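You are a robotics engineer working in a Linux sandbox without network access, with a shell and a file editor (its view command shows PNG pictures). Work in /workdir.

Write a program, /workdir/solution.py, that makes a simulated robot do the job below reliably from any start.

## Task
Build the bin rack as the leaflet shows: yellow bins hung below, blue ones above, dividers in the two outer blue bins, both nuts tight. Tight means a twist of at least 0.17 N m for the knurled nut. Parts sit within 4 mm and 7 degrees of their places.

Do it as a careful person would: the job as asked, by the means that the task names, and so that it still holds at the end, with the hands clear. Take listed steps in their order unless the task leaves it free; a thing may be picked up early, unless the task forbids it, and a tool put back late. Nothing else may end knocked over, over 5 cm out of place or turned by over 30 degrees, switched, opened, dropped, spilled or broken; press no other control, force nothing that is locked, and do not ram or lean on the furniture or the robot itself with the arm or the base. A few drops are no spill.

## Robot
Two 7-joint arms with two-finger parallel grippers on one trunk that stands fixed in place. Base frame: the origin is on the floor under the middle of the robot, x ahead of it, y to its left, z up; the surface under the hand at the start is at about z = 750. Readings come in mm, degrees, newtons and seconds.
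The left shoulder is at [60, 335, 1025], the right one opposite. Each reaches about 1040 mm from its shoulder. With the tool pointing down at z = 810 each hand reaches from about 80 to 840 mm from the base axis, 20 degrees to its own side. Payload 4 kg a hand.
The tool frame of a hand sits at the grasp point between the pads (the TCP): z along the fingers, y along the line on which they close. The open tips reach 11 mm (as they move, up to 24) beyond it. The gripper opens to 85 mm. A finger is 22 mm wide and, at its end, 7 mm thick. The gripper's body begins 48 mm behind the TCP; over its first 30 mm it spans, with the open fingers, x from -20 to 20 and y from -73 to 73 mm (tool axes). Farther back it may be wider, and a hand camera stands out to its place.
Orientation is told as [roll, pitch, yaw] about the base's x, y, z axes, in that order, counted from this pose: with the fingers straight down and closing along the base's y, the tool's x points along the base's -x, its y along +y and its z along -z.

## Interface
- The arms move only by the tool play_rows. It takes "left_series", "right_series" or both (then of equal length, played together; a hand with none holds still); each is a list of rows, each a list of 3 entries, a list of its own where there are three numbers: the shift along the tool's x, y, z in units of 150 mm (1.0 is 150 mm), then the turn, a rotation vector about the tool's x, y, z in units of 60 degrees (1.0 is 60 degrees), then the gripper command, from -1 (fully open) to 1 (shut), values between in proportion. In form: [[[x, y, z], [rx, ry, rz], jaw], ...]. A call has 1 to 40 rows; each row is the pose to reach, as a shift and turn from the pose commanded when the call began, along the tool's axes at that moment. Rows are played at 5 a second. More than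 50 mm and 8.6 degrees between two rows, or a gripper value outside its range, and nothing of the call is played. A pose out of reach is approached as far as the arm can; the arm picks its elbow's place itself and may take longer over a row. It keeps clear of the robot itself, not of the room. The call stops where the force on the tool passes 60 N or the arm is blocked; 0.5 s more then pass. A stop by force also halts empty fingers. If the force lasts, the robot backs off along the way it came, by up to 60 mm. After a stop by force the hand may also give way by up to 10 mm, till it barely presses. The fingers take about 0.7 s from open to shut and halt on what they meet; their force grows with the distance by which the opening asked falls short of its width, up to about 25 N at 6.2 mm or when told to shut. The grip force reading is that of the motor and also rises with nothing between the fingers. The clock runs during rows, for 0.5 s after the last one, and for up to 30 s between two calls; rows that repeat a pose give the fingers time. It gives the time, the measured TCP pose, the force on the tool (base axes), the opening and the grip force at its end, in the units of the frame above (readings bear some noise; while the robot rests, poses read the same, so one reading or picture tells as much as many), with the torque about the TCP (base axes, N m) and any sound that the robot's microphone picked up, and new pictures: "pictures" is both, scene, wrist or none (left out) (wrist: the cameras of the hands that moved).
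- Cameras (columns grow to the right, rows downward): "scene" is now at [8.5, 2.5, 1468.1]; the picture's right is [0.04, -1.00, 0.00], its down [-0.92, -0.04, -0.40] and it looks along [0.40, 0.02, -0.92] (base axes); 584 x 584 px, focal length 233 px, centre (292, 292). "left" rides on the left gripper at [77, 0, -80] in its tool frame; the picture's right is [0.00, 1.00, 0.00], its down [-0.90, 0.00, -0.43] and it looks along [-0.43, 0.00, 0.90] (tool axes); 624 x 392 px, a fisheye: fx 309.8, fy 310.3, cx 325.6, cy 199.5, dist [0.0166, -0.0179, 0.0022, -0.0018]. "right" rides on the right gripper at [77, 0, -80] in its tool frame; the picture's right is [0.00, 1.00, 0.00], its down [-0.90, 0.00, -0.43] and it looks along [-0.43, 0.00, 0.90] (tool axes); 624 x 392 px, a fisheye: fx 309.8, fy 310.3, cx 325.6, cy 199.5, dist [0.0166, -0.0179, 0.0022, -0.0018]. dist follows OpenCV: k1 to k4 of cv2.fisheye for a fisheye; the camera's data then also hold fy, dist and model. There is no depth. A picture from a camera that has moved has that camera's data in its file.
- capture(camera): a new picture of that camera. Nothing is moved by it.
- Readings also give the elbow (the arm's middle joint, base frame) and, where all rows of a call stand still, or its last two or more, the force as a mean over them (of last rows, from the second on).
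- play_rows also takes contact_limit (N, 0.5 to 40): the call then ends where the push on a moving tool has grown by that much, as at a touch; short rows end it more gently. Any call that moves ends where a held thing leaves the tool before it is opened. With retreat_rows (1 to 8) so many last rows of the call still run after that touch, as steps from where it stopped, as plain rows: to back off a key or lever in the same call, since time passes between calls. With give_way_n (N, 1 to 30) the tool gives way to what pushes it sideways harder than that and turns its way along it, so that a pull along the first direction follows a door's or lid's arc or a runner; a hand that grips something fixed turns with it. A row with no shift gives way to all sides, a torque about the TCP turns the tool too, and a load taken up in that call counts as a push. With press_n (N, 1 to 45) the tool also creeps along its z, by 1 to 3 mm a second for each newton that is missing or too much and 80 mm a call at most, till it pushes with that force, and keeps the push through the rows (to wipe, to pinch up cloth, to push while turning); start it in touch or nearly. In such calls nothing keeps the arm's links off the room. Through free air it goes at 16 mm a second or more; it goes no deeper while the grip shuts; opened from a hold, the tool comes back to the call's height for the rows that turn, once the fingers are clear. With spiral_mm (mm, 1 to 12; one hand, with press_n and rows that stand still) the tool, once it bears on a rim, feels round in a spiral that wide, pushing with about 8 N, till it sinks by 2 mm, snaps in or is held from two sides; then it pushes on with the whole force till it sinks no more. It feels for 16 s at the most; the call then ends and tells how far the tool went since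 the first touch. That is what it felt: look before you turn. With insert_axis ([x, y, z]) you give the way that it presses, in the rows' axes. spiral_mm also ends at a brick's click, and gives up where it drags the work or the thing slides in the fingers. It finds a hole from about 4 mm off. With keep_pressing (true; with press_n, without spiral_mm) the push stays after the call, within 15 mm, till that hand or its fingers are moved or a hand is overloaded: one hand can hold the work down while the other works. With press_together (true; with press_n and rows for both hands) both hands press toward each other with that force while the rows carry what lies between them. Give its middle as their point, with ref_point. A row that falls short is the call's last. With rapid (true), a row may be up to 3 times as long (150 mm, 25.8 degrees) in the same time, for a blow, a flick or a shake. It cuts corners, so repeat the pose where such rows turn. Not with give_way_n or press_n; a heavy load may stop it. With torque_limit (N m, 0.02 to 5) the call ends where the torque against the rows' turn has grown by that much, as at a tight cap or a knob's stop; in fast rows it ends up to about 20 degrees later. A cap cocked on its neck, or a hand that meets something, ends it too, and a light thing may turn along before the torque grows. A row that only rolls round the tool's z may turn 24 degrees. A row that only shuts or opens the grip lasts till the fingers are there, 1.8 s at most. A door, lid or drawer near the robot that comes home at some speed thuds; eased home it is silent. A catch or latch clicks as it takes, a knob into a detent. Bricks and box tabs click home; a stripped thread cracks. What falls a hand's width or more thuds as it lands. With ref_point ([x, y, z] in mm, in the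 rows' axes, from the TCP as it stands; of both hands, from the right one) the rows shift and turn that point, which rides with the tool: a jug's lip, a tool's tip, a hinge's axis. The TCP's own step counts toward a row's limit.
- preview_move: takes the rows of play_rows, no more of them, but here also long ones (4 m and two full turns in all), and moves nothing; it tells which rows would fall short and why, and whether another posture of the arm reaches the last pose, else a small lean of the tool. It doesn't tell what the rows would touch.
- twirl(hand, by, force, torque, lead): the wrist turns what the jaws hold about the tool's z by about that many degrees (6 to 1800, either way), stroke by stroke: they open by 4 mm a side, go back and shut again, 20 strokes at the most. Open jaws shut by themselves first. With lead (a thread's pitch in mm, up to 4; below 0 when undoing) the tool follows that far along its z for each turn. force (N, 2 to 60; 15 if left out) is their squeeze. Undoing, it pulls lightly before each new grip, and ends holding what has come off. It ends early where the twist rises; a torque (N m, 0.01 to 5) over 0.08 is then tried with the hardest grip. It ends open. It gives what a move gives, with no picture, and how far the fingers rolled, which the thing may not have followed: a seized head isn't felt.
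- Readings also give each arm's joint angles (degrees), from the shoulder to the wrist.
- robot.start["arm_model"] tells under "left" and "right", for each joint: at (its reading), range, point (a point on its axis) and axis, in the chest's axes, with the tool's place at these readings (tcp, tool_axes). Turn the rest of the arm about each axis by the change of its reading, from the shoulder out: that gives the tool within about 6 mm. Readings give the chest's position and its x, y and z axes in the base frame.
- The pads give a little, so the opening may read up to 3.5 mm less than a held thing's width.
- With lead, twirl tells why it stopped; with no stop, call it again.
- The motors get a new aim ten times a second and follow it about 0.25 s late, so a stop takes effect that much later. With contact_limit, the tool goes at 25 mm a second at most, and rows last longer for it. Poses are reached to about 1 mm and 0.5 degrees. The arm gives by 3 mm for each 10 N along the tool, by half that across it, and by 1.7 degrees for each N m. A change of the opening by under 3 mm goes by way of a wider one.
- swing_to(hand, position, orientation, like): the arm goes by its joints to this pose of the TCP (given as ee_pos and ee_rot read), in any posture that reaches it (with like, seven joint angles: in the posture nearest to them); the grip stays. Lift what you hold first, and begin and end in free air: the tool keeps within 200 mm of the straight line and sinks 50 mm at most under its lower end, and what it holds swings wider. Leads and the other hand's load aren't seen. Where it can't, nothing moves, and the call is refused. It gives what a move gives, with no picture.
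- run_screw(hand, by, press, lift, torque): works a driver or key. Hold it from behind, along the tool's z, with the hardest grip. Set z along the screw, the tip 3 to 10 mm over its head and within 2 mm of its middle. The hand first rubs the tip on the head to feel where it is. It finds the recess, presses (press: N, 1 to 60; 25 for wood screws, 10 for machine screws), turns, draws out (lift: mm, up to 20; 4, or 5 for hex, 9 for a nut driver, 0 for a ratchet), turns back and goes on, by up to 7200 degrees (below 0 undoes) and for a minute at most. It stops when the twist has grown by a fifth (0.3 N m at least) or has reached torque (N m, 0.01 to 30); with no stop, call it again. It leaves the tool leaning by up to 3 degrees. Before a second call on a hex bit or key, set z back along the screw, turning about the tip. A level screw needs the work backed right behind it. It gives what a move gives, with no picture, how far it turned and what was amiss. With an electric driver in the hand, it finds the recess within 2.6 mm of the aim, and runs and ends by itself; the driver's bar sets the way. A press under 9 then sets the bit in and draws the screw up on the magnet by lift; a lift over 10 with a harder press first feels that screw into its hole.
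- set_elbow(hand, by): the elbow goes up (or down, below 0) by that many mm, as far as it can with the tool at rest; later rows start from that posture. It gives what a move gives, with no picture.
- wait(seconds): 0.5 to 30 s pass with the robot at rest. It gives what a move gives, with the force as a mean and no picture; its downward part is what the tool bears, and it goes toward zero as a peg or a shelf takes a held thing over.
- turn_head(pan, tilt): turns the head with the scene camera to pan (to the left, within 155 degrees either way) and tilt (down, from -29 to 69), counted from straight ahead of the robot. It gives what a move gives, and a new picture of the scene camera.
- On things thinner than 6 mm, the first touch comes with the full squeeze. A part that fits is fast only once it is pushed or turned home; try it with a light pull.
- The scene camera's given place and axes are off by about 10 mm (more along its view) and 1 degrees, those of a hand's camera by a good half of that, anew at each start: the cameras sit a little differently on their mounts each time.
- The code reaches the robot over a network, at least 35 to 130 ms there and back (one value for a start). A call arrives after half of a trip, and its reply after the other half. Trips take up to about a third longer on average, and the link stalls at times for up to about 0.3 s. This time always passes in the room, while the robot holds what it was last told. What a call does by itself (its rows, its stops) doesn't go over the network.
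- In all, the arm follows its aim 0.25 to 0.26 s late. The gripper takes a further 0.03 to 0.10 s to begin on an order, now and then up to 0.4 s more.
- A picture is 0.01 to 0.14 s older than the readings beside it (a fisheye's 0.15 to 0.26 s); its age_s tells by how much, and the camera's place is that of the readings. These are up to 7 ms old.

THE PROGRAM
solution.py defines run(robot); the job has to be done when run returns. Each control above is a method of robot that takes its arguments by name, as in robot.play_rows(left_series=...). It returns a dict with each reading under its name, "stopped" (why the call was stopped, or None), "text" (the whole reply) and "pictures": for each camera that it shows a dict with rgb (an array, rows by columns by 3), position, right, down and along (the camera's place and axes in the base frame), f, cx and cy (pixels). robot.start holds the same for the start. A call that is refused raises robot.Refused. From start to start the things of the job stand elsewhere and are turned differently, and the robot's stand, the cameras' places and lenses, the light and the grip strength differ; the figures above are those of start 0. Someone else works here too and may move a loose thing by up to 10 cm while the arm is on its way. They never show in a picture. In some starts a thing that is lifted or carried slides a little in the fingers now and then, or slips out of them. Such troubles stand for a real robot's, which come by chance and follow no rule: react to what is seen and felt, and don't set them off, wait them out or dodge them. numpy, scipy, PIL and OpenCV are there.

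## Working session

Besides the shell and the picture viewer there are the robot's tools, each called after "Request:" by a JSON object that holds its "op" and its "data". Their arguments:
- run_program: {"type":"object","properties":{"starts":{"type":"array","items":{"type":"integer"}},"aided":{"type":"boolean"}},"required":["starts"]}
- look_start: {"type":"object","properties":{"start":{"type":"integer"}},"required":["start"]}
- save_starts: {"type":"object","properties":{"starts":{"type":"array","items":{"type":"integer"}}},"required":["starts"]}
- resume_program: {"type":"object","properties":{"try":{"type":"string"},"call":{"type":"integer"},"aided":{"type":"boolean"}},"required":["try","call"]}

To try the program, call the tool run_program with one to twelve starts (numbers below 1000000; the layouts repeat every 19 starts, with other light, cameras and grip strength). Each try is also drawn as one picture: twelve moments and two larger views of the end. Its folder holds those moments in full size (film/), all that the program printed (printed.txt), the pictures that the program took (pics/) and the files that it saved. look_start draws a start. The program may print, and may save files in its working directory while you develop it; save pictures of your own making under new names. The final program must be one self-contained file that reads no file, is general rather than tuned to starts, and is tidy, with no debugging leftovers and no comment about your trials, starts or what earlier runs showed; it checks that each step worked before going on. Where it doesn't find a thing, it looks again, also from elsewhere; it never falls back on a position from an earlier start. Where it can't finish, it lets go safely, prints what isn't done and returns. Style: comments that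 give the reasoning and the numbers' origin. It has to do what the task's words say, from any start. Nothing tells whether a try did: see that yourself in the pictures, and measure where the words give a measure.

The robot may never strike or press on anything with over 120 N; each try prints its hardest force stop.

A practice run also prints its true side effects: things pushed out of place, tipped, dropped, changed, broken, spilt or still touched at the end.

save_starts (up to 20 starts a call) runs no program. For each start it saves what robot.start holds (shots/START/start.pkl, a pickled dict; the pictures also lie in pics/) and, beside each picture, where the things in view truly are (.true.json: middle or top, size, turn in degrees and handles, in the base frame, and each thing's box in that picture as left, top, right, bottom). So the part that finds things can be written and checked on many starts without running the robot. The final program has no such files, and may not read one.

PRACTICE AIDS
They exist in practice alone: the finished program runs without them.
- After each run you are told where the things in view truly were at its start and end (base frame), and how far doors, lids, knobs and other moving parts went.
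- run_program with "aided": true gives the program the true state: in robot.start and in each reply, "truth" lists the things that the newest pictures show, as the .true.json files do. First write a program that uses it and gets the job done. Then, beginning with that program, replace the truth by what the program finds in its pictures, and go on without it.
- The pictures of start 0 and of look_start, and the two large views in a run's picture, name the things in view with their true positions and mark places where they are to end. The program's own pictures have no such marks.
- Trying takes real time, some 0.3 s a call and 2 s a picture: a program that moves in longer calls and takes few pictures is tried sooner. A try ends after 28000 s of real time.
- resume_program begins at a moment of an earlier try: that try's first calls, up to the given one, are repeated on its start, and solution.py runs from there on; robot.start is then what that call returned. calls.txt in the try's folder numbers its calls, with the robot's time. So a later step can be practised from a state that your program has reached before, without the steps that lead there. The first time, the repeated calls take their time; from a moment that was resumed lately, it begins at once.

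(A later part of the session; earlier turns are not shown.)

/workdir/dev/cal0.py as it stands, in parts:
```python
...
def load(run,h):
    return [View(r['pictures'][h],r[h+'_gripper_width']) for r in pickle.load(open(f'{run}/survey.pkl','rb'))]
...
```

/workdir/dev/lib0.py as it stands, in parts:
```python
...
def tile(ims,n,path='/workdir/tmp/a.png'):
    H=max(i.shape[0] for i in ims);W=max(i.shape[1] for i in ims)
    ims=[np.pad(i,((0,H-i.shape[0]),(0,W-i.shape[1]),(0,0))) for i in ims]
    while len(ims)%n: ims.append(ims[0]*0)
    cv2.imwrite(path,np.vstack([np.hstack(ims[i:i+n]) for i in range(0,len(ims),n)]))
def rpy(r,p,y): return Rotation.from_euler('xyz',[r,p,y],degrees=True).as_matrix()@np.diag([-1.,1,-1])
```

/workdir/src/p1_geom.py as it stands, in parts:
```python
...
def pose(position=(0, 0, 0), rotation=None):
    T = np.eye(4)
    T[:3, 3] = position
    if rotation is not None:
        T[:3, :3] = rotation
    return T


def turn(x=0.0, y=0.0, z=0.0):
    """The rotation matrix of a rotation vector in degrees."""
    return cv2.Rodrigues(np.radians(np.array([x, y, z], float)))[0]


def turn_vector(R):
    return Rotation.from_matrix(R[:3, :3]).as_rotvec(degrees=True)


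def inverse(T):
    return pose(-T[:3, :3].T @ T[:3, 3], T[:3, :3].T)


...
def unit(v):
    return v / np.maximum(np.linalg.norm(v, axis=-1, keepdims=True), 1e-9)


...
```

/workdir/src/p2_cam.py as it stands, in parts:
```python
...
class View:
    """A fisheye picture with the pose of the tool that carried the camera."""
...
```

View /workdir/tmp/a.png

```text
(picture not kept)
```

```bash
cd /workdir; cat > src/p4_arm.py <<'E'


# ----------------------------------------------------------------------------
# Arms: a model of their reach
# ----------------------------------------------------------------------------
# Lengths between the joints that robot.start["arm_model"] lists.
UPPER_ARM, FOREARM, WRIST_TO_TCP = 420.8, 314.4, 309.5
SIDE = {"left": 1.0, "right": -1.0}
DOWN = np.diag([-1.0, 1.0, -1.0])  # the tool's axes at roll, pitch, yaw = 0


def tool_axes(yaw, pitch=0.0, roll=0.0):
    return turn(z=yaw) @ turn(y=pitch) @ turn(x=roll) @ DOWN


def joint_angles(hand, tools, swivel=10.0):
    """Joint angles for a stack of tool poses, the elbow raised and swung out by swivel.

    Also gives how many mm of stretch the arm has left; below zero the wrist is out of reach.
    """
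    def about(axis, angles):
        return Rotation.from_euler(axis, angles[:, None]).as_matrix()

    side = SIDE[hand]
    wrist = tools[:, :3, 3] - WRIST_TO_TCP * tools[:, :3, 2] - [60.0, side * 335.0, 1025.0]
    length = np.linalg.norm(wrist, axis=1)
    ahead = unit(wrist)
    above = unit(UP - ahead * ahead[:, 2:])
    out = np.cos(np.radians(swivel)) * above + side * np.sin(np.radians(swivel)) * np.cross(above, ahead)
    cosine = np.clip((UPPER_ARM ** 2 + length ** 2 - FOREARM ** 2) / (2 * UPPER_ARM * length), -1, 1)
    upper = ahead * cosine[:, None] + out * np.sqrt(1 - cosine ** 2)[:, None]
    q1, q2 = np.arctan2(upper[:, 1], upper[:, 0]), np.arccos(np.clip(upper[:, 2], -1, 1))
    R = about("z", q1) @ about("y", q2)
    fore = np.einsum("nji,nj->ni", R, unit(wrist - UPPER_ARM * upper) + 1e-6 * -out)
    q3, q4 = np.arctan2(fore[:, 1], fore[:, 0]), np.arccos(np.clip(fore[:, 2], -1, 1))
    W = (R @ about("z", q3) @ about("y", q4)).transpose(0, 2, 1) @ tools[:, :3, :3]
    q5, q6 = np.arctan2(W[:, 1, 2], W[:, 0, 2]), np.arccos(np.clip(W[:, 2, 2], -1, 1))
    q7 = np.arctan2(-W[:, 2, 1], W[:, 2, 0])
    angles = np.degrees(np.stack([-side * q1, q2, side * q3, q4, side * q5, q6, side * q7], 1))
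    return angles, UPPER_ARM + FOREARM - length


def reach_margin(hand, tools):
    """Degrees that the tightest joint has to spare at each pose (ranges from arm_model).

    The wrist is kept bent and off its side, since rows cannot follow through its singular pose.
    """
    q, stretch = joint_angles(hand, tools)
    return np.min([np.minimum(q[:, 3] - 2, 2.0 * stretch), 145 - q[:, 3], 126 - q[:, 1],
                   150 - np.abs(q[:, 4]), q[:, 5] - 8, 117 - q[:, 5], 175 - np.abs(q[:, 6])], axis=0)


def blend(A, B, shares, long_way=False):
    """Poses between A and B: the tool's axis swings the short way and it rolls either way."""
    def split(R):
        axis = np.cross(-UP, R[:, 2])
        swing = unit(axis) * np.arctan2(np.linalg.norm(axis), -R[2, 2])
        rest = cv2.Rodrigues(-swing)[0] @ R @ DOWN
        return swing, np.arctan2(rest[1, 0], rest[0, 0])

    (swing_a, roll_a), (swing_b, roll_b) = split(A[:3, :3]), split(B[:3, :3])
    roll = (roll_b - roll_a + np.pi) % (2 * np.pi) - np.pi
    if long_way:
        roll -= np.copysign(2 * np.pi, roll)
    s = np.asarray(shares, float)[:, None]
    poses = np.tile(np.eye(4), (len(s), 1, 1))
    poses[:, :3, :3] = (Rotation.from_rotvec(swing_a + s * (swing_b - swing_a))
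                        * Rotation.from_rotvec((roll_a + s * roll) * UP)).as_matrix() @ DOWN
    poses[:, :3, 3] = A[:3, 3] + s * (B[:3, 3] - A[:3, 3])
    return poses


def sweep(hand, A, B, count=24):
    """Poses from A to B, rolling the way on which the last joint does not pass its stop."""
    shares = np.linspace(0, 1, count + 1)
    poses = blend(A, B, shares)
    if np.abs(np.diff(joint_angles(hand, poses)[0][:, 6])).max() > 180:
        poses = blend(A, B, shares, long_way=True)
    return poses
E
cat > /tmp/k.py <<'E'
import sys; sys.path.insert(0,'dev')
from lib0 import *
exec(open('src/p4_arm.py').read())
S=pickle.load(open(f'runs/007_start0/survey.pkl','rb'))
for r in S[3:]:
    for h in('left','right'):
        T=pose(r[h+'_ee_pos'],rpy(*r[h+'_ee_rot']))[None]
        print(h[0],np.round(r[h+'_joint angles']),np.round(joint_angles(h,T,-10)[0][0]),np.round(reach_margin(h,T)),end=' | ')
    print()
for (x,y,z,yaw,p) in [(690,260,1080,10,12),(540,150,1110,90,12),(620,300,1110,90,12),(520,450,1110,90,12),(400,430,1090,180,5),(420,170,1080,180,8),(600,300,1090,180,0),(580,560,1110,270,10),(520,330,1110,270,12),(580,130,1090,270,5)]:
    R=tool_axes(yaw,p); T=pose(np.array([x,y,z])-R@MOUNT[:3,3],R)[None]
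    print(x,y,z,yaw,T[0,:3,3],joint_angles('left',T)[0][0].round(),reach_margin('left',T),(T[0]@MOUNT)[:3,2])
E
python /tmp/k.py
```

```text
l [ -8.  33.  24.  66. -22.  89. 120.] [-11.  32.  16.  65. -18.  88. 117.] [31.] | r [ -9.  32.  22.  66. -20.  88. 119.] [-11.  32.  16.  66. -18.  87. 117.] [32.] | 
l [ 21.  17.  17.  91. -21.  73.  92.] [ 28.  19.  26.  90. -24.  74.  94.] [47.] | r [ 18.  17.  15.  90. -20.  73.  92.] [ 27.  19.  26.  90. -24.  74.  95.] [47.] | 
l [34. 24. 30. 81. -2. 90. 40.] [29. 24. 21. 80.  1. 90. 36.] [25.] | r [33. 23. 27. 82. -1. 89. 39.] [30. 23. 21. 81.  1. 89. 36.] [26.] | 
l [  6.  57.  33.  13. -29. 117.   1.] [  4.  57.  11.  12. -10. 116.  -2.] [1.] | r [  7.  55.  30.  17. -25. 115.   2.] [  5.  55.  11.  16.  -9. 114.  -1.] [3.] | 
l [ 44.   4.  42. 113.  -2.  44.  -1.] [ 63.   8.  64. 112. -10.  45.   5.] [33.] | r [ 41.   3.  38. 113.  -2.  45.  -2.] [ 65.   8.  66. 112. -10.  45.   5.] [33.] | 
l [ 43.  37.  57.  72. -20.  84. -80.] [ 23.  30.  17.  71.   2.  81. -99.] [33.] | r [ 41.  35.  53.  73. -18.  83. -82.] [ 23.  30.  17.  72.   1.  81. -98.] [34.] | 
690 260 1080 10 [747.72 270.18 985.86] [  4.  71. -10.   0.   7. 121. 164.] [-125.21] [ 0.23  0.04 -0.97]
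540 150 1110 90 [ 540.    208.61 1015.86] [ -5.  26. -19.  80.  -3.  72.  79.] [45.06] [ 0.    0.23 -0.97]
620 300 1110 90 [ 620.    358.61 1015.86] [-16.  38. -15.  60.  -3.  84.  95.] [33.24] [ 0.    0.23 -0.97]
520 450 1110 90 [ 520.    508.61 1015.86] [-37.  31. -17.  73.  -2.  82. 112.] [34.98] [ 0.    0.23 -0.97]
400 430 1090 180 [ 330.36  430.   1003.7 ] [-132.    8. -118.  118.    6.   61.   11.] [26.74] [-0.35  0.   -0.94]
420 170 1080 180 [354.97 170.   990.18] [-29.   8. -69. 115.  15.  57. -47.] [30.09] [-0.3   0.   -0.95]
600 300 1090 180 [ 523.1  300.  1010.1] [-10.  24. -21.  84.   9.  73. -12.] [43.6] [-0.43  0.   -0.9 ]
580 560 1110 270 [ 580.    498.14 1017.96] [-21.  33. -16.  69.  19.  79. -87.] [38.15] [-0.   -0.27 -0.96]
520 330 1110 270 [ 520.    271.39 1015.86] [   3.   26.  -20.   82.   20.   79. -116.] [37.81] [-0.   -0.23 -0.97]
580 130 1090 270 [ 580.     60.36 1003.7 ] [  25.   43.  -13.   51.   13.   90. -125.] [27.45] [-0.   -0.35 -0.94]
```

```bash
cd /workdir; cat > src/p5_hand.py <<'E'


# ----------------------------------------------------------------------------
# Hands: playing rows and taking pictures
# ----------------------------------------------------------------------------
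class Setback(Exception):
    """A step did not go as planned; the job looks again and tries anew."""


def eased(count):
    """Shares of a way, for count rows that set off and arrive gently (top speed 1.5 times the mean)."""
    s = np.arange(1, count + 1) / count
    return s * s * (3 - 2 * s)


class Hand:
    def __init__(self, rig, name):
        self.rig, self.name = rig, name
        self.mount = MOUNT
        self.offsets = []  # between the tool as the pictures tell it and as the readings do
        self.order = self.opening  # the opening last asked for

    def read(self, key):
        return np.array(self.rig.reading[f"{self.name}_{key}"], float)

    @property
    def opening(self):
        return float(self.read("gripper_width"))

    def told_pose(self):
        roll, pitch, yaw = self.read("ee_rot")
        return pose(self.read("ee_pos"), tool_axes(yaw, pitch, roll))

    @property
    def tool(self):
        """The tool's pose, in the same frame as everything that its camera measures."""
        told, offset = self.told_pose(), np.mean(self.offsets[-20:] or [np.zeros(6)], axis=0)
        return pose(told[:3, 3] + offset[:3], turn(*offset[3:]) @ told[:3, :3])

    def view(self):
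        """The picture that came with the last reading."""
        view = View(self.rig.reading["pictures"][self.name], self.opening, self.mount)
        view.hand = self
        told = self.told_pose()
        self.offsets.append(np.r_[view.tool[:3, 3] - told[:3, 3], turn_vector(view.tool[:3, :3] @ told[:3, :3].T)])
        return view

    def rows(self, poses):
        back = inverse(self.tool)
        jaw = float(np.clip(1 - self.order / 42.5, -1, 1))
        return [[(step[:3, 3] / 150).tolist(), (turn_vector(step) / 60).tolist(), jaw] for step in back @ poses]

    def way(self, start, goal, speed=40.0):
        """Row poses from start to goal, at most speed mm and speed / 5 degrees apart."""
        coarse = sweep(self.name, start, goal)
        distance, angle = np.sum([gap(a, b) for a, b in zip(coarse, coarse[1:])], axis=0)
        long_way = gap(coarse[12], blend(start, goal, [0.5])[0])[1] > 1
        count = int(np.ceil(1.5 * max(distance, 5 * angle, 1e-3) / speed))
        return blend(start, goal, eased(count), long_way)


class Rig:
    """The robot with its newest reading."""

    def __init__(self, robot):
        self.robot, self.reading = robot, robot.start
        self.left, self.right = Hand(self, "left"), Hand(self, "right")
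        self.hands = (self.left, self.right)

    def call(self, control, **arguments):
        try:
            reply = getattr(self.robot, control)(**arguments)
        except self.robot.Refused as refusal:
            raise Setback(f"{control} was refused: {refusal}") from None
        self.reading = {**self.reading, **reply}
        return reply

    def play(self, paths, rest=0, picture=False, **options):
        """Leads each hand through its poses; gives the reason if a call ended early."""
        count = max(len(path) for path in paths.values()) + rest
        paths = {hand: np.array(path)[np.minimum(np.arange(count), len(path) - 1)] for hand, path in paths.items()}
        done = 0
        while done < count:
            # A call takes 40 rows, and a rotation vector is unambiguous below half a turn.
            end = min(done + 40, count)
            for hand, path in paths.items():
                far = [i for i in range(done + 1, end) if gap(hand.tool, path[i])[1] > 165]
                end = min([end] + far)
            series = {f"{hand.name}_series": hand.rows(path[done:end]) for hand, path in paths.items()}
            if picture and end == count:
                options["pictures"] = "wrist"
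            reply = self.call("play_rows", **series, **options)
            if reply["stopped"] or "out of reach" in reply["text"]:
                return reply["stopped"] or "out of reach"
            done = end
        return None
E
cat > dev/mk.sh <<'E'
#!/bin/bash
# usage: mk.sh main.py  -> concatenates src/p*.py and the given main into solution.py
cd /workdir; cat src/p[0-9]*.py "$@" > solution.py; python -m py_compile solution.py && wc -l solution.py
E
chmod +x dev/mk.sh
cat > dev/m_survey.py <<'E'


import pickle
SURVEY = [(480, 250, 1110, 15, 5, 85), (640, 300, 1090, 25, -10, 60), (560, 60, 1100, 90, 22, 85), (560, 280, 1110, 90, 10, 35),
          (560, 480, 1110, 90, 5, 10), (720, 420, 1100, 180, 22, 85), (460, 380, 1100, 180, 5, 60), (660, 150, 1090, 180, 18, 35),
          (560, 540, 1110, 265, 15, 10), (560, 200, 1100, 265, 5, 85)]
def survey_pose(hand, x, y, z, yaw, pitch):
    side = SIDE[hand]
    R = tool_axes(side * yaw, pitch)
    ray = R @ turn(y=-11) @ UP
    eye = np.array([x, side * y, 770]) + ray * (z - 770) / ray[2]
    return pose(eye - R @ MOUNT[:3, 3], R)
def run(robot):
    rig = Rig(robot); out = []
    for *where, opening in SURVEY:
        paths = {}
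        for h in rig.hands:
            h.order = opening
            paths[h] = h.way(h.tool, survey_pose(h.name, *where), 42)
        s = rig.play(paths, rest=3, picture=True)
        print(s, [np.round(gap(h.tool, paths[h][-1]), 2).tolist() for h in rig.hands])
        out.append(rig.reading)
    pickle.dump(out, open('survey.pkl', 'wb'))
E
dev/mk.sh dev/m_survey.py; python - <<'E'
exec(open('/workdir/solution.py').read())
np.set_printoptions(precision=0,suppress=True)
for h in('left','right'):
  for *w,o in SURVEY:
    T=survey_pose(h,*w); print(T[:3,3],joint_angles(h,T[None])[0][0],reach_margin(h,T[None]))
E
```

```text
419 solution.py
[ 513.  259. 1024.] [ -4.  26. -20.  79.   6.  81. 150.] [25.]
[ 610.  286. 1025.] [ -2.  29. -18.  74.  16.  71. 138.] [37.]
[560. 166. 997.] [ -5.  30. -18.  80. -14.  67.  85.] [50.]
[ 560.  336. 1018.] [-17.  29. -18.  76.  -1.  77.  91.] [40.]
[ 560.  514. 1024.] [-31.  34. -16.  65.   4.  84. 107.] [33.]
[614. 420. 997.] [-26.  24. -22.  92.   8.  44.   3.] [36.]
[ 425.  380. 1014.] [-50.  10. -49. 106.   8.  63.  -2.] [39.]
[572. 150. 990.] [  9.  25. -21.  90.  22.  52. -39.] [44.]
[ 553.  463. 1013.] [-18.  27. -19.  80.  25.  74. -91.] [43.]
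[ 557.  165. 1014.] [  13.   33.  -16.   69.   14.   82. -114.] [35.]
[ 513. -259. 1024.] [ -4.  26. -20.  79.   6.  81. 150.] [25.]
[ 610. -286. 1025.] [ -2.  29. -18.  74.  16.  71. 138.] [37.]
[ 560. -166.  997.] [ -5.  30. -18.  80. -14.  67.  85.] [50.]
[ 560. -336. 1018.] [-17.  29. -18.  76.  -1.  77.  91.] [40.]
[ 560. -514. 1024.] [-31.  34. -16.  65.   4.  84. 107.] [33.]
[ 614. -420.  997.] [-26.  24. -22.  92.   8.  44.   3.] [36.]
[ 425. -380. 1014.] [-50.  10. -49. 106.   8.  63.  -2.] [39.]
[ 572. -150.  990.] [  9.  25. -21.  90.  22.  52. -39.] [44.]
[ 553. -463. 1013.] [-18.  27. -19.  80.  25.  74. -91.] [43.]
[ 557. -165. 1014.] [  13.   33.  -16.   69.   14.   82. -114.] [35.]
```

Request:
{"op": "run_program", "data": {"starts": [0,1,2,3,4,5,6,7,8,9]}}

```text
start 0: the program ran to its end; ended at 32 s after 10 calls; force stops 0; side effects: none; picture: runs/009_start0/film.png
truly, at the start (base frame, mm): rack foot middle [511.0, -21.0, 830.0], turned -98.0 degrees; bin rail middle [449.0, -329.0, 779.0], turned 2.0 degrees; small bin middle [376.0, 461.0, 770.0], turned 141.0 degrees; small bin middle [458.0, 290.0, 778.0], turned -90.0 degrees; small bin middle [458.0, 214.0, 778.0], turned -90.0 degrees; small bin middle [570.0, 290.0, 778.0], turned -90.0 degrees; spacer sleeve middle [329.0, -27.0, 768.0], turned 36.0 degrees; bin divider middle [553.0, 214.0, 782.0], turned -90.0 degrees; bin rail middle [451.0, -377.0, 779.0], turned 2.0 degrees; small bin middle [346.0, 290.0, 778.0], turned -90.0 degrees; small bin middle [346.0, 214.0, 778.0], turned -90.0 degrees; small bin middle [458.0, 366.0, 778.0], turned -90.0 degrees; small bin middle [570.0, 366.0, 778.0], turned -90.0 degrees; spacer sleeve middle [330.0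, -192.0, 768.0], turned -146.0 degrees; bin divider middle [598.0, 214.0, 782.0], turned -90.0 degrees; header sign middle [452.0, -425.0, 784.0], turned 2.0 degrees
truly, at the end (base frame, mm): rack foot middle [511.0, -21.0, 830.0], turned -98.0 degrees; bin rail middle [449.0, -329.0, 779.0], turned 2.0 degrees; small bin middle [376.0, 461.0, 770.0], turned 141.0 degrees; small bin middle [458.0, 290.0, 778.0], turned -90.0 degrees; small bin middle [458.0, 214.0, 778.0], turned -90.0 degrees; small bin middle [570.0, 290.0, 778.0], turned -90.0 degrees; spacer sleeve middle [329.0, -27.0, 768.0], turned 36.0 degrees; bin divider middle [553.0, 214.0, 782.0], turned -90.0 degrees; bin rail middle [451.0, -377.0, 779.0], turned 2.0 degrees; small bin middle [346.0, 290.0, 778.0], turned -90.0 degrees; small bin middle [346.0, 214.0, 778.0], turned -90.0 degrees; small bin middle [458.0, 366.0, 778.0], turned -90.0 degrees; small bin middle [570.0, 366.0, 778.0], turned -90.0 degrees; spacer sleeve middle [330.0, -192.0, 768.0], turned -146.0 degrees; bin divider middle [598.0, 214.0, 782.0], turned -90.0 degrees; header sign middle [452.0, -425.0, 784.0], turned 2.0 degrees
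None [[0.85, 0.25], [2.02, 0.22]]
None [[1.12, 0.14], [1.46, 0.32]]
None [[1.79, 0.27], [1.05, 0.17]]
None [[0.77, 0.3], [1.5, 0.24]]
None [[0.89, 0.3], [1.96, 0.14]]
None [[2.07, 0.43], [1.92, 0.54]]
None [[1.9, 0.38], [0.89, 0.29]]
None [[1.85, 0.32], [0.45, 0.27]]
None [[2.16, 0.2], [3.12, 0.23]]
None [[1.97, 0.35], [1.47, 0.33]]

start 1: the program ran to its end; ended at 32 s after 10 calls; force stops 0; side effects: none; picture: runs/009_start1/film.png
truly, at the start (base frame, mm): rack foot middle [492.0, -76.0, 830.0], turned -13.0 degrees; bin rail middle [511.0, -379.0, 779.0], turned -2.0 degrees; small bin middle [412.0, 259.0, 778.0], turned -91.0 degrees; small bin middle [523.0, 181.0, 778.0], turned -91.0 degrees; small bin middle [522.0, 105.0, 778.0], turned -91.0 degrees; small bin middle [635.0, 180.0, 778.0], turned -91.0 degrees; spacer sleeve middle [521.0, -333.0, 776.0], turned 166.0 degrees; bin divider middle [617.0, 104.0, 782.0], turned -91.0 degrees; bin rail middle [514.0, -586.0, 771.0], turned -7.0 degrees; small bin middle [411.0, 183.0, 778.0], turned -91.0 degrees; small bin middle [410.0, 107.0, 778.0], turned -91.0 degrees; small bin middle [524.0, 257.0, 778.0], turned -91.0 degrees; small bin middle [613.0, 265.0, 778.0], turned -177.0 degrees; spacer sleeve middle [511.0, -208.0, 768.0], turned 77.0 degrees; bin divider middle [662.0, 103.0, 782.0], turned -91.0 degrees; header sign middle [508.0, -475.0, 784.0], turned -2.0 degrees
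truly, at the end (base frame, mm): rack foot middle [492.0, -76.0, 830.0], turned -13.0 degrees; bin rail middle [511.0, -379.0, 779.0], turned -2.0 degrees; small bin middle [412.0, 259.0, 778.0], turned -91.0 degrees; small bin middle [523.0, 181.0, 778.0], turned -91.0 degrees; small bin middle [522.0, 105.0, 778.0], turned -91.0 degrees; small bin middle [635.0, 180.0, 778.0], turned -91.0 degrees; spacer sleeve middle [521.0, -333.0, 776.0], turned 166.0 degrees; bin divider middle [617.0, 104.0, 782.0], turned -91.0 degrees; bin rail middle [514.0, -586.0, 771.0], turned -7.0 degrees; small bin middle [411.0, 183.0, 778.0], turned -91.0 degrees; small bin middle [410.0, 107.0, 778.0], turned -91.0 degrees; small bin middle [524.0, 257.0, 778.0], turned -91.0 degrees; small bin middle [613.0, 265.0, 778.0], turned -177.0 degrees; spacer sleeve middle [511.0, -208.0, 768.0], turned 77.0 degrees; bin divider middle [662.0, 103.0, 782.0], turned -91.0 degrees; header sign middle [508.0, -475.0, 784.0], turned -2.0 degrees
None [[1.7, 0.15], [1.18, 0.1]]
None [[1.78, 0.1], [1.31, 0.32]]
None [[1.74, 0.26], [1.84, 0.4]]
None [[1.67, 0.2], [0.92, 0.35]]
None [[2.62, 0.37], [2.34, 0.29]]
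None [[2.35, 0.1], [1.37, 0.32]]
None [[1.89, 0.32], [3.01, 0.53]]
None [[1.13, 0.36], [3.55, 0.41]]
None [[0.76, 0.49], [2.06, 0.31]]
None [[2.01, 0.38], [0.98, 0.37]]

start 2: the program ran to its end; ended at 31 s after 10 calls; force stops 0; side effects: none; picture: runs/009_start2/film.png
truly, at the start (base frame, mm): rack foot middle [656.0, -17.0, 830.0], turned 91.0 degrees; bin rail middle [608.0, -295.0, 779.0], turned 0.0 degrees; small bin middle [454.0, 399.0, 778.0], turned -126.0 degrees; small bin middle [602.0, 283.0, 778.0], turned -91.0 degrees; small bin middle [601.0, 207.0, 778.0], turned -91.0 degrees; small bin middle [714.0, 281.0, 778.0], turned -91.0 degrees; spacer sleeve middle [465.0, -149.0, 768.0], turned 11.0 degrees; bin divider middle [696.0, 205.0, 782.0], turned -91.0 degrees; bin rail middle [608.0, -343.0, 779.0], turned 0.0 degrees; small bin middle [491.0, 284.0, 778.0], turned -91.0 degrees; small bin middle [503.0, 213.0, 778.0], turned 84.0 degrees; small bin middle [604.0, 359.0, 778.0], turned -91.0 degrees; small bin middle [716.0, 357.0, 778.0], turned -91.0 degrees; spacer sleeve middle [602.0, -438.0, 768.0], turned -112.0 degrees; bin divider middle [741.0, 205.0, 782.0], turned -91.0 degrees; header sign middle [676.0, -397.0, 784.0], turned 180.0 degrees
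truly, at the end (base frame, mm): rack foot middle [656.0, -17.0, 830.0], turned 91.0 degrees; bin rail middle [608.0, -295.0, 779.0], turned 0.0 degrees; small bin middle [454.0, 399.0, 778.0], turned -126.0 degrees; small bin middle [602.0, 283.0, 778.0], turned -91.0 degrees; small bin middle [601.0, 207.0, 778.0], turned -91.0 degrees; small bin middle [714.0, 281.0, 778.0], turned -91.0 degrees; spacer sleeve middle [465.0, -149.0, 768.0], turned 11.0 degrees; bin divider middle [696.0, 205.0, 782.0], turned -91.0 degrees; bin rail middle [608.0, -343.0, 779.0], turned 0.0 degrees; small bin middle [491.0, 284.0, 778.0], turned -91.0 degrees; small bin middle [503.0, 213.0, 778.0], turned 84.0 degrees; small bin middle [604.0, 359.0, 778.0], turned -91.0 degrees; small bin middle [716.0, 357.0, 778.0], turned -91.0 degrees; spacer sleeve middle [602.0, -438.0, 768.0], turned -112.0 degrees; bin divider middle [741.0, 205.0, 782.0], turned -91.0 degrees; header sign middle [676.0, -397.0, 784.0], turned 180.0 degrees
None [[2.04, 0.1], [0.59, 0.14]]
None [[1.36, 0.2], [1.24, 0.32]]
None [[3.25, 0.1], [1.13, 0.22]]
None [[0.83, 0.25], [2.04, 0.52]]
None [[2.13, 0.22], [2.01, 0.3]]
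None [[1.94, 0.34], [1.75, 0.27]]
None [[0.49, 0.5], [2.39, 0.31]]
None [[1.43, 0.41], [2.58, 0.32]]
None [[2.5, 0.1], [2.45, 0.44]]
None [[0.79, 0.15], [3.08, 0.56]]

start 3: the program ran to its end; ended at 31 s after 10 calls; force stops 0; side effects: none; picture: runs/009_start3/film.png
truly, at the start (base frame, mm): rack foot middle [567.0, -25.0, 830.0], turned -127.0 degrees; bin rail middle [608.0, -295.0, 779.0], turned 0.0 degrees; small bin middle [475.0, 416.0, 776.0], turned 41.0 degrees; small bin middle [618.0, 284.0, 778.0], turned -92.0 degrees; small bin middle [615.0, 208.0, 778.0], turned -92.0 degrees; small bin middle [730.0, 280.0, 778.0], turned -92.0 degrees; spacer sleeve middle [762.0, -119.0, 768.0], turned 18.0 degrees; bin divider middle [710.0, 205.0, 782.0], turned -92.0 degrees; bin rail middle [608.0, -343.0, 779.0], turned 0.0 degrees; small bin middle [506.0, 287.0, 778.0], turned -92.0 degrees; small bin middle [503.0, 211.0, 778.0], turned -92.0 degrees; small bin middle [620.0, 360.0, 778.0], turned -92.0 degrees; small bin middle [732.0, 356.0, 778.0], turned -92.0 degrees; spacer sleeve middle [500.0, -223.0, 776.0], turned 50.0 degrees; bin divider middle [755.0, 203.0, 782.0], turned -92.0 degrees; header sign middle [608.0, -391.0, 784.0], turned 0.0 degrees
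truly, at the end (base frame, mm): rack foot middle [567.0, -25.0, 830.0], turned -127.0 degrees; bin rail middle [608.0, -295.0, 779.0], turned 0.0 degrees; small bin middle [475.0, 416.0, 776.0], turned 41.0 degrees; small bin middle [618.0, 284.0, 778.0], turned -92.0 degrees; small bin middle [615.0, 208.0, 778.0], turned -92.0 degrees; small bin middle [730.0, 280.0, 778.0], turned -92.0 degrees; spacer sleeve middle [762.0, -119.0, 768.0], turned 18.0 degrees; bin divider middle [710.0, 205.0, 782.0], turned -92.0 degrees; bin rail middle [608.0, -343.0, 779.0], turned 0.0 degrees; small bin middle [506.0, 287.0, 778.0], turned -92.0 degrees; small bin middle [503.0, 211.0, 778.0], turned -92.0 degrees; small bin middle [620.0, 360.0, 778.0], turned -92.0 degrees; small bin middle [732.0, 356.0, 778.0], turned -92.0 degrees; spacer sleeve middle [500.0, -223.0, 776.0], turned 50.0 degrees; bin divider middle [755.0, 203.0, 782.0], turned -92.0 degrees; header sign middle [608.0, -391.0, 784.0], turned 0.0 degrees
None [[1.18, 0.18], [0.9, 0.18]]
None [[2.32, 0.21], [1.19, 0.4]]
None [[1.7, 0.41], [0.85, 0.32]]
None [[0.41, 0.52], [0.6, 0.46]]
None [[1.93, 0.22], [0.75, 0.31]]
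None [[1.24, 0.42], [0.33, 0.35]]
None [[1.48, 0.43], [1.21, 0.25]]
None [[1.51, 0.4], [0.9, 0.26]]
None [[1.59, 0.44], [0.72, 0.33]]
None [[1.76, 0.34], [1.89, 0.46]]

start 4: the program ran to its end; ended at 32 s after 10 calls; force stops 0; side effects: none; picture: runs/009_start4/film.png
truly, at the start (base frame, mm): rack foot middle [669.0, 32.0, 830.0], turned -94.0 degrees; bin rail middle [607.0, -294.0, 779.0], turned 0.0 degrees; small bin middle [483.0, 467.0, 776.0], turned 121.0 degrees; small bin middle [623.0, 341.0, 778.0], turned -89.0 degrees; small bin middle [623.0, 265.0, 778.0], turned -89.0 degrees; small bin middle [735.0, 342.0, 778.0], turned -89.0 degrees; spacer sleeve middle [494.0, -52.0, 768.0], turned -132.0 degrees; bin divider middle [718.0, 266.0, 782.0], turned -89.0 degrees; bin rail middle [606.0, -342.0, 779.0], turned 0.0 degrees; small bin middle [511.0, 340.0, 778.0], turned -89.0 degrees; small bin middle [511.0, 264.0, 778.0], turned -89.0 degrees; small bin middle [622.0, 417.0, 778.0], turned -89.0 degrees; small bin middle [734.0, 418.0, 778.0], turned -89.0 degrees; spacer sleeve middle [486.0, 24.0, 768.0], turned 90.0 degrees; bin divider middle [763.0, 266.0, 782.0], turned -89.0 degrees; header sign middle [610.0, -447.0, 780.0], turned -25.0 degrees
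truly, at the end (base frame, mm): rack foot middle [669.0, 32.0, 830.0], turned -94.0 degrees; bin rail middle [607.0, -294.0, 779.0], turned 0.0 degrees; small bin middle [483.0, 467.0, 776.0], turned 121.0 degrees; small bin middle [623.0, 341.0, 778.0], turned -89.0 degrees; small bin middle [623.0, 265.0, 778.0], turned -89.0 degrees; small bin middle [735.0, 342.0, 778.0], turned -89.0 degrees; spacer sleeve middle [494.0, -52.0, 768.0], turned -132.0 degrees; bin divider middle [718.0, 266.0, 782.0], turned -89.0 degrees; bin rail middle [606.0, -342.0, 779.0], turned 0.0 degrees; small bin middle [511.0, 340.0, 778.0], turned -89.0 degrees; small bin middle [511.0, 264.0, 778.0], turned -89.0 degrees; small bin middle [622.0, 417.0, 778.0], turned -89.0 degrees; small bin middle [734.0, 418.0, 778.0], turned -89.0 degrees; spacer sleeve middle [486.0, 24.0, 768.0], turned 90.0 degrees; bin divider middle [763.0, 266.0, 782.0], turned -89.0 degrees; header sign middle [610.0, -447.0, 780.0], turned -25.0 degrees
None [[1.26, 0.25], [1.11, 0.17]]
None [[1.2, 0.33], [1.11, 0.29]]
None [[0.98, 0.36], [1.19, 0.37]]
None [[1.2, 0.14], [1.77, 0.35]]
None [[0.58, 0.4], [1.26, 0.27]]
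None [[1.09, 0.35], [2.35, 0.17]]
None [[2.41, 0.32], [1.78, 0.22]]
None [[1.25, 0.22], [1.77, 0.28]]
None [[1.4, 0.1], [0.54, 0.0]]
None [[1.7, 0.1], [2.09, 0.32]]

start 5: the program ran to its end; ended at 32 s after 10 calls; force stops 0; side effects: none; picture: runs/009_start5/film.png
truly, at the start (base frame, mm): rack foot middle [489.0, 79.0, 830.0], turned 178.0 degrees; bin rail middle [580.0, -389.0, 771.0], turned -177.0 degrees; small bin middle [346.0, 470.0, 776.0], turned 82.0 degrees; small bin middle [508.0, 340.0, 778.0], turned -90.0 degrees; small bin middle [508.0, 264.0, 778.0], turned -90.0 degrees; small bin middle [620.0, 340.0, 778.0], turned -90.0 degrees; spacer sleeve middle [377.0, -169.0, 776.0], turned 158.0 degrees; bin divider middle [603.0, 264.0, 782.0], turned -90.0 degrees; bin rail middle [508.0, -293.0, 779.0], turned 0.0 degrees; small bin middle [396.0, 340.0, 778.0], turned -90.0 degrees; small bin middle [396.0, 264.0, 778.0], turned -90.0 degrees; small bin middle [508.0, 416.0, 778.0], turned -90.0 degrees; small bin middle [620.0, 416.0, 778.0], turned -90.0 degrees; spacer sleeve middle [443.0, -258.0, 776.0], turned 39.0 degrees; bin divider middle [648.0, 264.0, 782.0], turned -90.0 degrees; header sign middle [508.0, -341.0, 784.0], turned 0.0 degrees
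truly, at the end (base frame, mm): rack foot middle [489.0, 79.0, 830.0], turned 178.0 degrees; bin rail middle [580.0, -389.0, 771.0], turned -177.0 degrees; small bin middle [346.0, 470.0, 776.0], turned 82.0 degrees; small bin middle [508.0, 340.0, 778.0], turned -90.0 degrees; small bin middle [508.0, 264.0, 778.0], turned -90.0 degrees; small bin middle [620.0, 340.0, 778.0], turned -90.0 degrees; spacer sleeve middle [377.0, -169.0, 776.0], turned 158.0 degrees; bin divider middle [603.0, 264.0, 782.0], turned -90.0 degrees; bin rail middle [508.0, -293.0, 779.0], turned 0.0 degrees; small bin middle [396.0, 340.0, 778.0], turned -90.0 degrees; small bin middle [396.0, 264.0, 778.0], turned -90.0 degrees; small bin middle [508.0, 416.0, 778.0], turned -90.0 degrees; small bin middle [620.0, 416.0, 778.0], turned -90.0 degrees; spacer sleeve middle [443.0, -258.0, 776.0], turned 39.0 degrees; bin divider middle [648.0, 264.0, 782.0], turned -90.0 degrees; header sign middle [508.0, -341.0, 784.0], turned 0.0 degrees
None [[0.87, 0.2], [0.55, 0.0]]
None [[1.17, 0.32], [1.56, 0.1]]
None [[0.7, 0.39], [0.87, 0.27]]
None [[1.27, 0.35], [0.3, 0.3]]
None [[1.31, 0.22], [0.75, 0.53]]
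None [[1.69, 0.21], [0.52, 0.17]]
None [[1.56, 0.36], [1.49, 0.18]]
None [[1.0, 0.36], [0.4, 0.42]]
None [[1.96, 0.35], [1.54, 0.14]]
None [[1.38, 0.34], [1.45, 0.36]]

start 6: the program ran to its end; ended at 32 s after 10 calls; force stops 0; side effects: none; picture: runs/009_start6/film.png
truly, at the start (base frame, mm): rack foot middle [622.0, -115.0, 830.0], turned -83.0 degrees; bin rail middle [613.0, -566.0, 771.0], turned 7.0 degrees; small bin middle [403.0, 313.0, 778.0], turned 8.0 degrees; small bin middle [558.0, 197.0, 778.0], turned -92.0 degrees; small bin middle [555.0, 122.0, 778.0], turned -92.0 degrees; small bin middle [669.0, 193.0, 778.0], turned -92.0 degrees; spacer sleeve middle [506.0, -93.0, 768.0], turned 176.0 degrees; bin divider middle [650.0, 118.0, 782.0], turned -92.0 degrees; bin rail middle [626.0, -434.0, 779.0], turned 4.0 degrees; small bin middle [446.0, 202.0, 778.0], turned -92.0 degrees; small bin middle [443.0, 126.0, 778.0], turned -92.0 degrees; small bin middle [560.0, 273.0, 778.0], turned -92.0 degrees; small bin middle [672.0, 269.0, 778.0], turned -92.0 degrees; spacer sleeve middle [432.0, -418.0, 776.0], turned -108.0 degrees; bin divider middle [695.0, 116.0, 782.0], turned -92.0 degrees; header sign middle [558.0, -491.0, 784.0], turned 0.0 degrees
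truly, at the end (base frame, mm): rack foot middle [622.0, -115.0, 830.0], turned -83.0 degrees; bin rail middle [613.0, -566.0, 771.0], turned 7.0 degrees; small bin middle [403.0, 313.0, 778.0], turned 8.0 degrees; small bin middle [558.0, 197.0, 778.0], turned -92.0 degrees; small bin middle [555.0, 122.0, 778.0], turned -92.0 degrees; small bin middle [669.0, 193.0, 778.0], turned -92.0 degrees; spacer sleeve middle [506.0, -93.0, 768.0], turned 176.0 degrees; bin divider middle [650.0, 118.0, 782.0], turned -92.0 degrees; bin rail middle [626.0, -434.0, 779.0], turned 4.0 degrees; small bin middle [446.0, 202.0, 778.0], turned -92.0 degrees; small bin middle [443.0, 126.0, 778.0], turned -92.0 degrees; small bin middle [560.0, 273.0, 778.0], turned -92.0 degrees; small bin middle [672.0, 269.0, 778.0], turned -92.0 degrees; spacer sleeve middle [432.0, -418.0, 776.0], turned -108.0 degrees; bin divider middle [695.0, 116.0, 782.0], turned -92.0 degrees; header sign middle [558.0, -491.0, 784.0], turned 0.0 degrees
None [[0.76, 0.1], [1.93, 0.24]]
None [[1.73, 0.24], [3.48, 0.15]]
None [[1.71, 0.19], [1.88, 0.28]]
None [[1.25, 0.36], [2.15, 0.25]]
None [[1.14, 0.37], [1.37, 0.1]]
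None [[1.05, 0.35], [1.7, 0.1]]
None [[1.77, 0.14], [1.09, 0.3]]
None [[1.55, 0.36], [1.62, 0.3]]
None [[2.46, 0.53], [2.06, 0.16]]
None [[2.59, 0.39], [2.12, 0.31]]

start 7: the program ran to its end; ended at 31 s after 10 calls; force stops 0; side effects: none; picture: runs/009_start7/film.png
truly, at the start (base frame, mm): rack foot middle [555.0, -17.0, 830.0], turned -172.0 degrees; bin rail middle [558.0, -295.0, 779.0], turned 0.0 degrees; small bin middle [441.0, 405.0, 778.0], turned -12.0 degrees; small bin middle [553.0, 300.0, 778.0], turned -86.0 degrees; small bin middle [584.0, 150.0, 774.0], turned 14.0 degrees; small bin middle [665.0, 307.0, 778.0], turned -86.0 degrees; spacer sleeve middle [415.0, -246.0, 776.0], turned -145.0 degrees; bin divider middle [653.0, 231.0, 782.0], turned -86.0 degrees; bin rail middle [578.0, -497.0, 771.0], turned 9.0 degrees; small bin middle [441.0, 293.0, 778.0], turned -86.0 degrees; small bin middle [456.0, 202.0, 778.0], turned -31.0 degrees; small bin middle [548.0, 376.0, 778.0], turned -86.0 degrees; small bin middle [660.0, 383.0, 778.0], turned -86.0 degrees; spacer sleeve middle [528.0, -178.0, 768.0], turned -102.0 degrees; bin divider middle [698.0, 233.0, 782.0], turned -86.0 degrees; header sign middle [558.0, -391.0, 784.0], turned 0.0 degrees
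truly, at the end (base frame, mm): rack foot middle [555.0, -17.0, 830.0], turned -172.0 degrees; bin rail middle [558.0, -295.0, 779.0], turned 0.0 degrees; small bin middle [441.0, 405.0, 778.0], turned -12.0 degrees; small bin middle [553.0, 300.0, 778.0], turned -86.0 degrees; small bin middle [584.0, 150.0, 774.0], turned 14.0 degrees; small bin middle [665.0, 307.0, 778.0], turned -86.0 degrees; spacer sleeve middle [415.0, -246.0, 776.0], turned -145.0 degrees; bin divider middle [653.0, 231.0, 782.0], turned -86.0 degrees; bin rail middle [578.0, -497.0, 771.0], turned 9.0 degrees; small bin middle [441.0, 293.0, 778.0], turned -86.0 degrees; small bin middle [456.0, 202.0, 778.0], turned -31.0 degrees; small bin middle [548.0, 376.0, 778.0], turned -86.0 degrees; small bin middle [660.0, 383.0, 778.0], turned -86.0 degrees; spacer sleeve middle [528.0, -178.0, 768.0], turned -102.0 degrees; bin divider middle [698.0, 233.0, 782.0], turned -86.0 degrees; header sign middle [558.0, -391.0, 784.0], turned 0.0 degrees
None [[1.75, 0.14], [1.56, 0.24]]
None [[2.44, 0.13], [3.5, 0.32]]
None [[1.93, 0.0], [3.85, 0.27]]
None [[3.15, 0.24], [1.52, 0.5]]
None [[2.29, 0.24], [1.71, 0.1]]
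None [[2.15, 0.32], [3.45, 0.34]]
None [[1.55, 0.52], [3.74, 0.43]]
None [[2.11, 0.63], [3.9, 0.22]]
None [[2.6, 0.48], [1.89, 0.2]]
None [[2.84, 0.14], [1.46, 0.29]]

start 8: the program ran to its end; ended at 31 s after 10 calls; force stops 0; side effects: none; picture: runs/009_start8/film.png
truly, at the start (base frame, mm): rack foot middle [600.0, 30.0, 830.0], turned -90.0 degrees; bin rail middle [527.0, -265.0, 779.0], turned -1.0 degrees; small bin middle [510.0, 506.0, 770.0], turned -69.0 degrees; small bin middle [558.0, 340.0, 778.0], turned -90.0 degrees; small bin middle [558.0, 264.0, 778.0], turned -90.0 degrees; small bin middle [670.0, 340.0, 778.0], turned -90.0 degrees; spacer sleeve middle [698.0, 30.0, 768.0], turned 72.0 degrees; bin divider middle [653.0, 264.0, 782.0], turned -90.0 degrees; bin rail middle [562.0, -321.0, 779.0], turned 1.0 degrees; small bin middle [446.0, 340.0, 778.0], turned -90.0 degrees; small bin middle [446.0, 264.0, 778.0], turned -90.0 degrees; small bin middle [558.0, 416.0, 778.0], turned -90.0 degrees; small bin middle [670.0, 416.0, 778.0], turned -90.0 degrees; spacer sleeve middle [406.0, -23.0, 768.0], turned 127.0 degrees; bin divider middle [698.0, 264.0, 782.0], turned -90.0 degrees; header sign middle [545.0, -455.0, 780.0], turned -139.0 degrees
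truly, at the end (base frame, mm): rack foot middle [600.0, 30.0, 830.0], turned -90.0 degrees; bin rail middle [527.0, -265.0, 779.0], turned -1.0 degrees; small bin middle [510.0, 506.0, 770.0], turned -69.0 degrees; small bin middle [558.0, 340.0, 778.0], turned -90.0 degrees; small bin middle [558.0, 264.0, 778.0], turned -90.0 degrees; small bin middle [670.0, 340.0, 778.0], turned -90.0 degrees; spacer sleeve middle [698.0, 30.0, 768.0], turned 72.0 degrees; bin divider middle [653.0, 264.0, 782.0], turned -90.0 degrees; bin rail middle [562.0, -321.0, 779.0], turned 1.0 degrees; small bin middle [446.0, 340.0, 778.0], turned -90.0 degrees; small bin middle [446.0, 264.0, 778.0], turned -90.0 degrees; small bin middle [558.0, 416.0, 778.0], turned -90.0 degrees; small bin middle [670.0, 416.0, 778.0], turned -90.0 degrees; spacer sleeve middle [406.0, -23.0, 768.0], turned 127.0 degrees; bin divider middle [698.0, 264.0, 782.0], turned -90.0 degrees; header sign middle [545.0, -455.0, 780.0], turned -139.0 degrees
None [[1.77, 0.17], [0.59, 0.24]]
None [[2.88, 0.22], [2.83, 0.32]]
None [[2.46, 0.1], [3.67, 0.19]]
None [[1.64, 0.2], [3.39, 0.1]]
None [[1.36, 0.34], [1.78, 0.2]]
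None [[0.99, 0.21], [0.91, 0.14]]
None [[0.93, 0.14], [1.92, 0.29]]
None [[1.31, 0.34], [2.28, 0.3]]
None [[1.63, 0.26], [2.23, 0.36]]
None [[2.92, 0.24], [0.92, 0.22]]

start 9: the program ran to its end; ended at 31 s after 10 calls; force stops 0; side effects: none; picture: runs/009_start9/film.png
truly, at the start (base frame, mm): rack foot middle [511.0, 39.0, 830.0], turned -87.0 degrees; bin rail middle [594.0, -252.0, 779.0], turned -177.0 degrees; small bin middle [351.0, 431.0, 778.0], turned -91.0 degrees; small bin middle [461.0, 353.0, 778.0], turned -91.0 degrees; small bin middle [460.0, 277.0, 778.0], turned -91.0 degrees; small bin middle [573.0, 351.0, 778.0], turned -91.0 degrees; spacer sleeve middle [326.0, -219.0, 776.0], turned 116.0 degrees; bin divider middle [555.0, 276.0, 782.0], turned -91.0 degrees; bin rail middle [458.0, -293.0, 779.0], turned 0.0 degrees; small bin middle [350.0, 355.0, 778.0], turned -91.0 degrees; small bin middle [348.0, 279.0, 778.0], turned -91.0 degrees; small bin middle [463.0, 429.0, 778.0], turned -91.0 degrees; small bin middle [575.0, 427.0, 778.0], turned -91.0 degrees; spacer sleeve middle [363.0, -22.0, 768.0], turned -134.0 degrees; bin divider middle [600.0, 275.0, 782.0], turned -91.0 degrees; header sign middle [423.0, -384.0, 780.0], turned 14.0 degrees
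truly, at the end (base frame, mm): rack foot middle [511.0, 39.0, 830.0], turned -87.0 degrees; bin rail middle [594.0, -252.0, 779.0], turned -177.0 degrees; small bin middle [351.0, 431.0, 778.0], turned -91.0 degrees; small bin middle [461.0, 353.0, 778.0], turned -91.0 degrees; small bin middle [460.0, 277.0, 778.0], turned -91.0 degrees; small bin middle [573.0, 351.0, 778.0], turned -91.0 degrees; spacer sleeve middle [326.0, -219.0, 776.0], turned 116.0 degrees; bin divider middle [555.0, 276.0, 782.0], turned -91.0 degrees; bin rail middle [458.0, -293.0, 779.0], turned 0.0 degrees; small bin middle [350.0, 355.0, 778.0], turned -91.0 degrees; small bin middle [348.0, 279.0, 778.0], turned -91.0 degrees; small bin middle [463.0, 429.0, 778.0], turned -91.0 degrees; small bin middle [575.0, 427.0, 778.0], turned -91.0 degrees; spacer sleeve middle [363.0, -22.0, 768.0], turned -134.0 degrees; bin divider middle [600.0, 275.0, 782.0], turned -91.0 degrees; header sign middle [423.0, -384.0, 780.0], turned 14.0 degrees
None [[1.06, 0.24], [0.61, 0.15]]
None [[0.66, 0.29], [0.4, 0.18]]
None [[1.23, 0.22], [0.75, 0.1]]
None [[0.42, 0.14], [1.14, 0.23]]
None [[0.63, 0.17], [0.7, 0.0]]
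None [[0.71, 0.17], [0.26, 0.35]]
None [[1.68, 0.44], [1.44, 0.33]]
None [[0.72, 0.3], [1.68, 0.48]]
None [[0.26, 0.34], [1.86, 0.3]]
None [[0.47, 0.25], [1.32, 0.17]]
```

```bash
cd /workdir; python - <<'E'
s=open('dev/m_survey.py').read()
s=s.replace("        print(s, [np.round(gap(h.tool, paths[h][-1]), 2).tolist() for h in rig.hands])\n","        if s: print(s)\n")
s+='''    log=open('log.txt','w'); h=rig.right; rng=np.random.default_rng(0)
    for k in range(4):
        goal=pose([500+rng.normal()*50,-250+rng.normal()*50,980],tool_axes(-180+rng.normal()*40))
        rig.play({h:h.way(h.tool,goal)})
        for i in range(4):
            print(np.round(h.tool[:3,3]-goal[:3,3],1),np.round(turn_vector(h.tool[:3,:3]@goal[:3,:3].T),2),end=' ',file=log)
            rig.play({h:[goal]})
        print(file=log)
    log.close()
'''
open('dev/m_survey2.py','w').write(s)
E
dev/mk.sh dev/m_survey2.py
```

```text
428 solution.py
```

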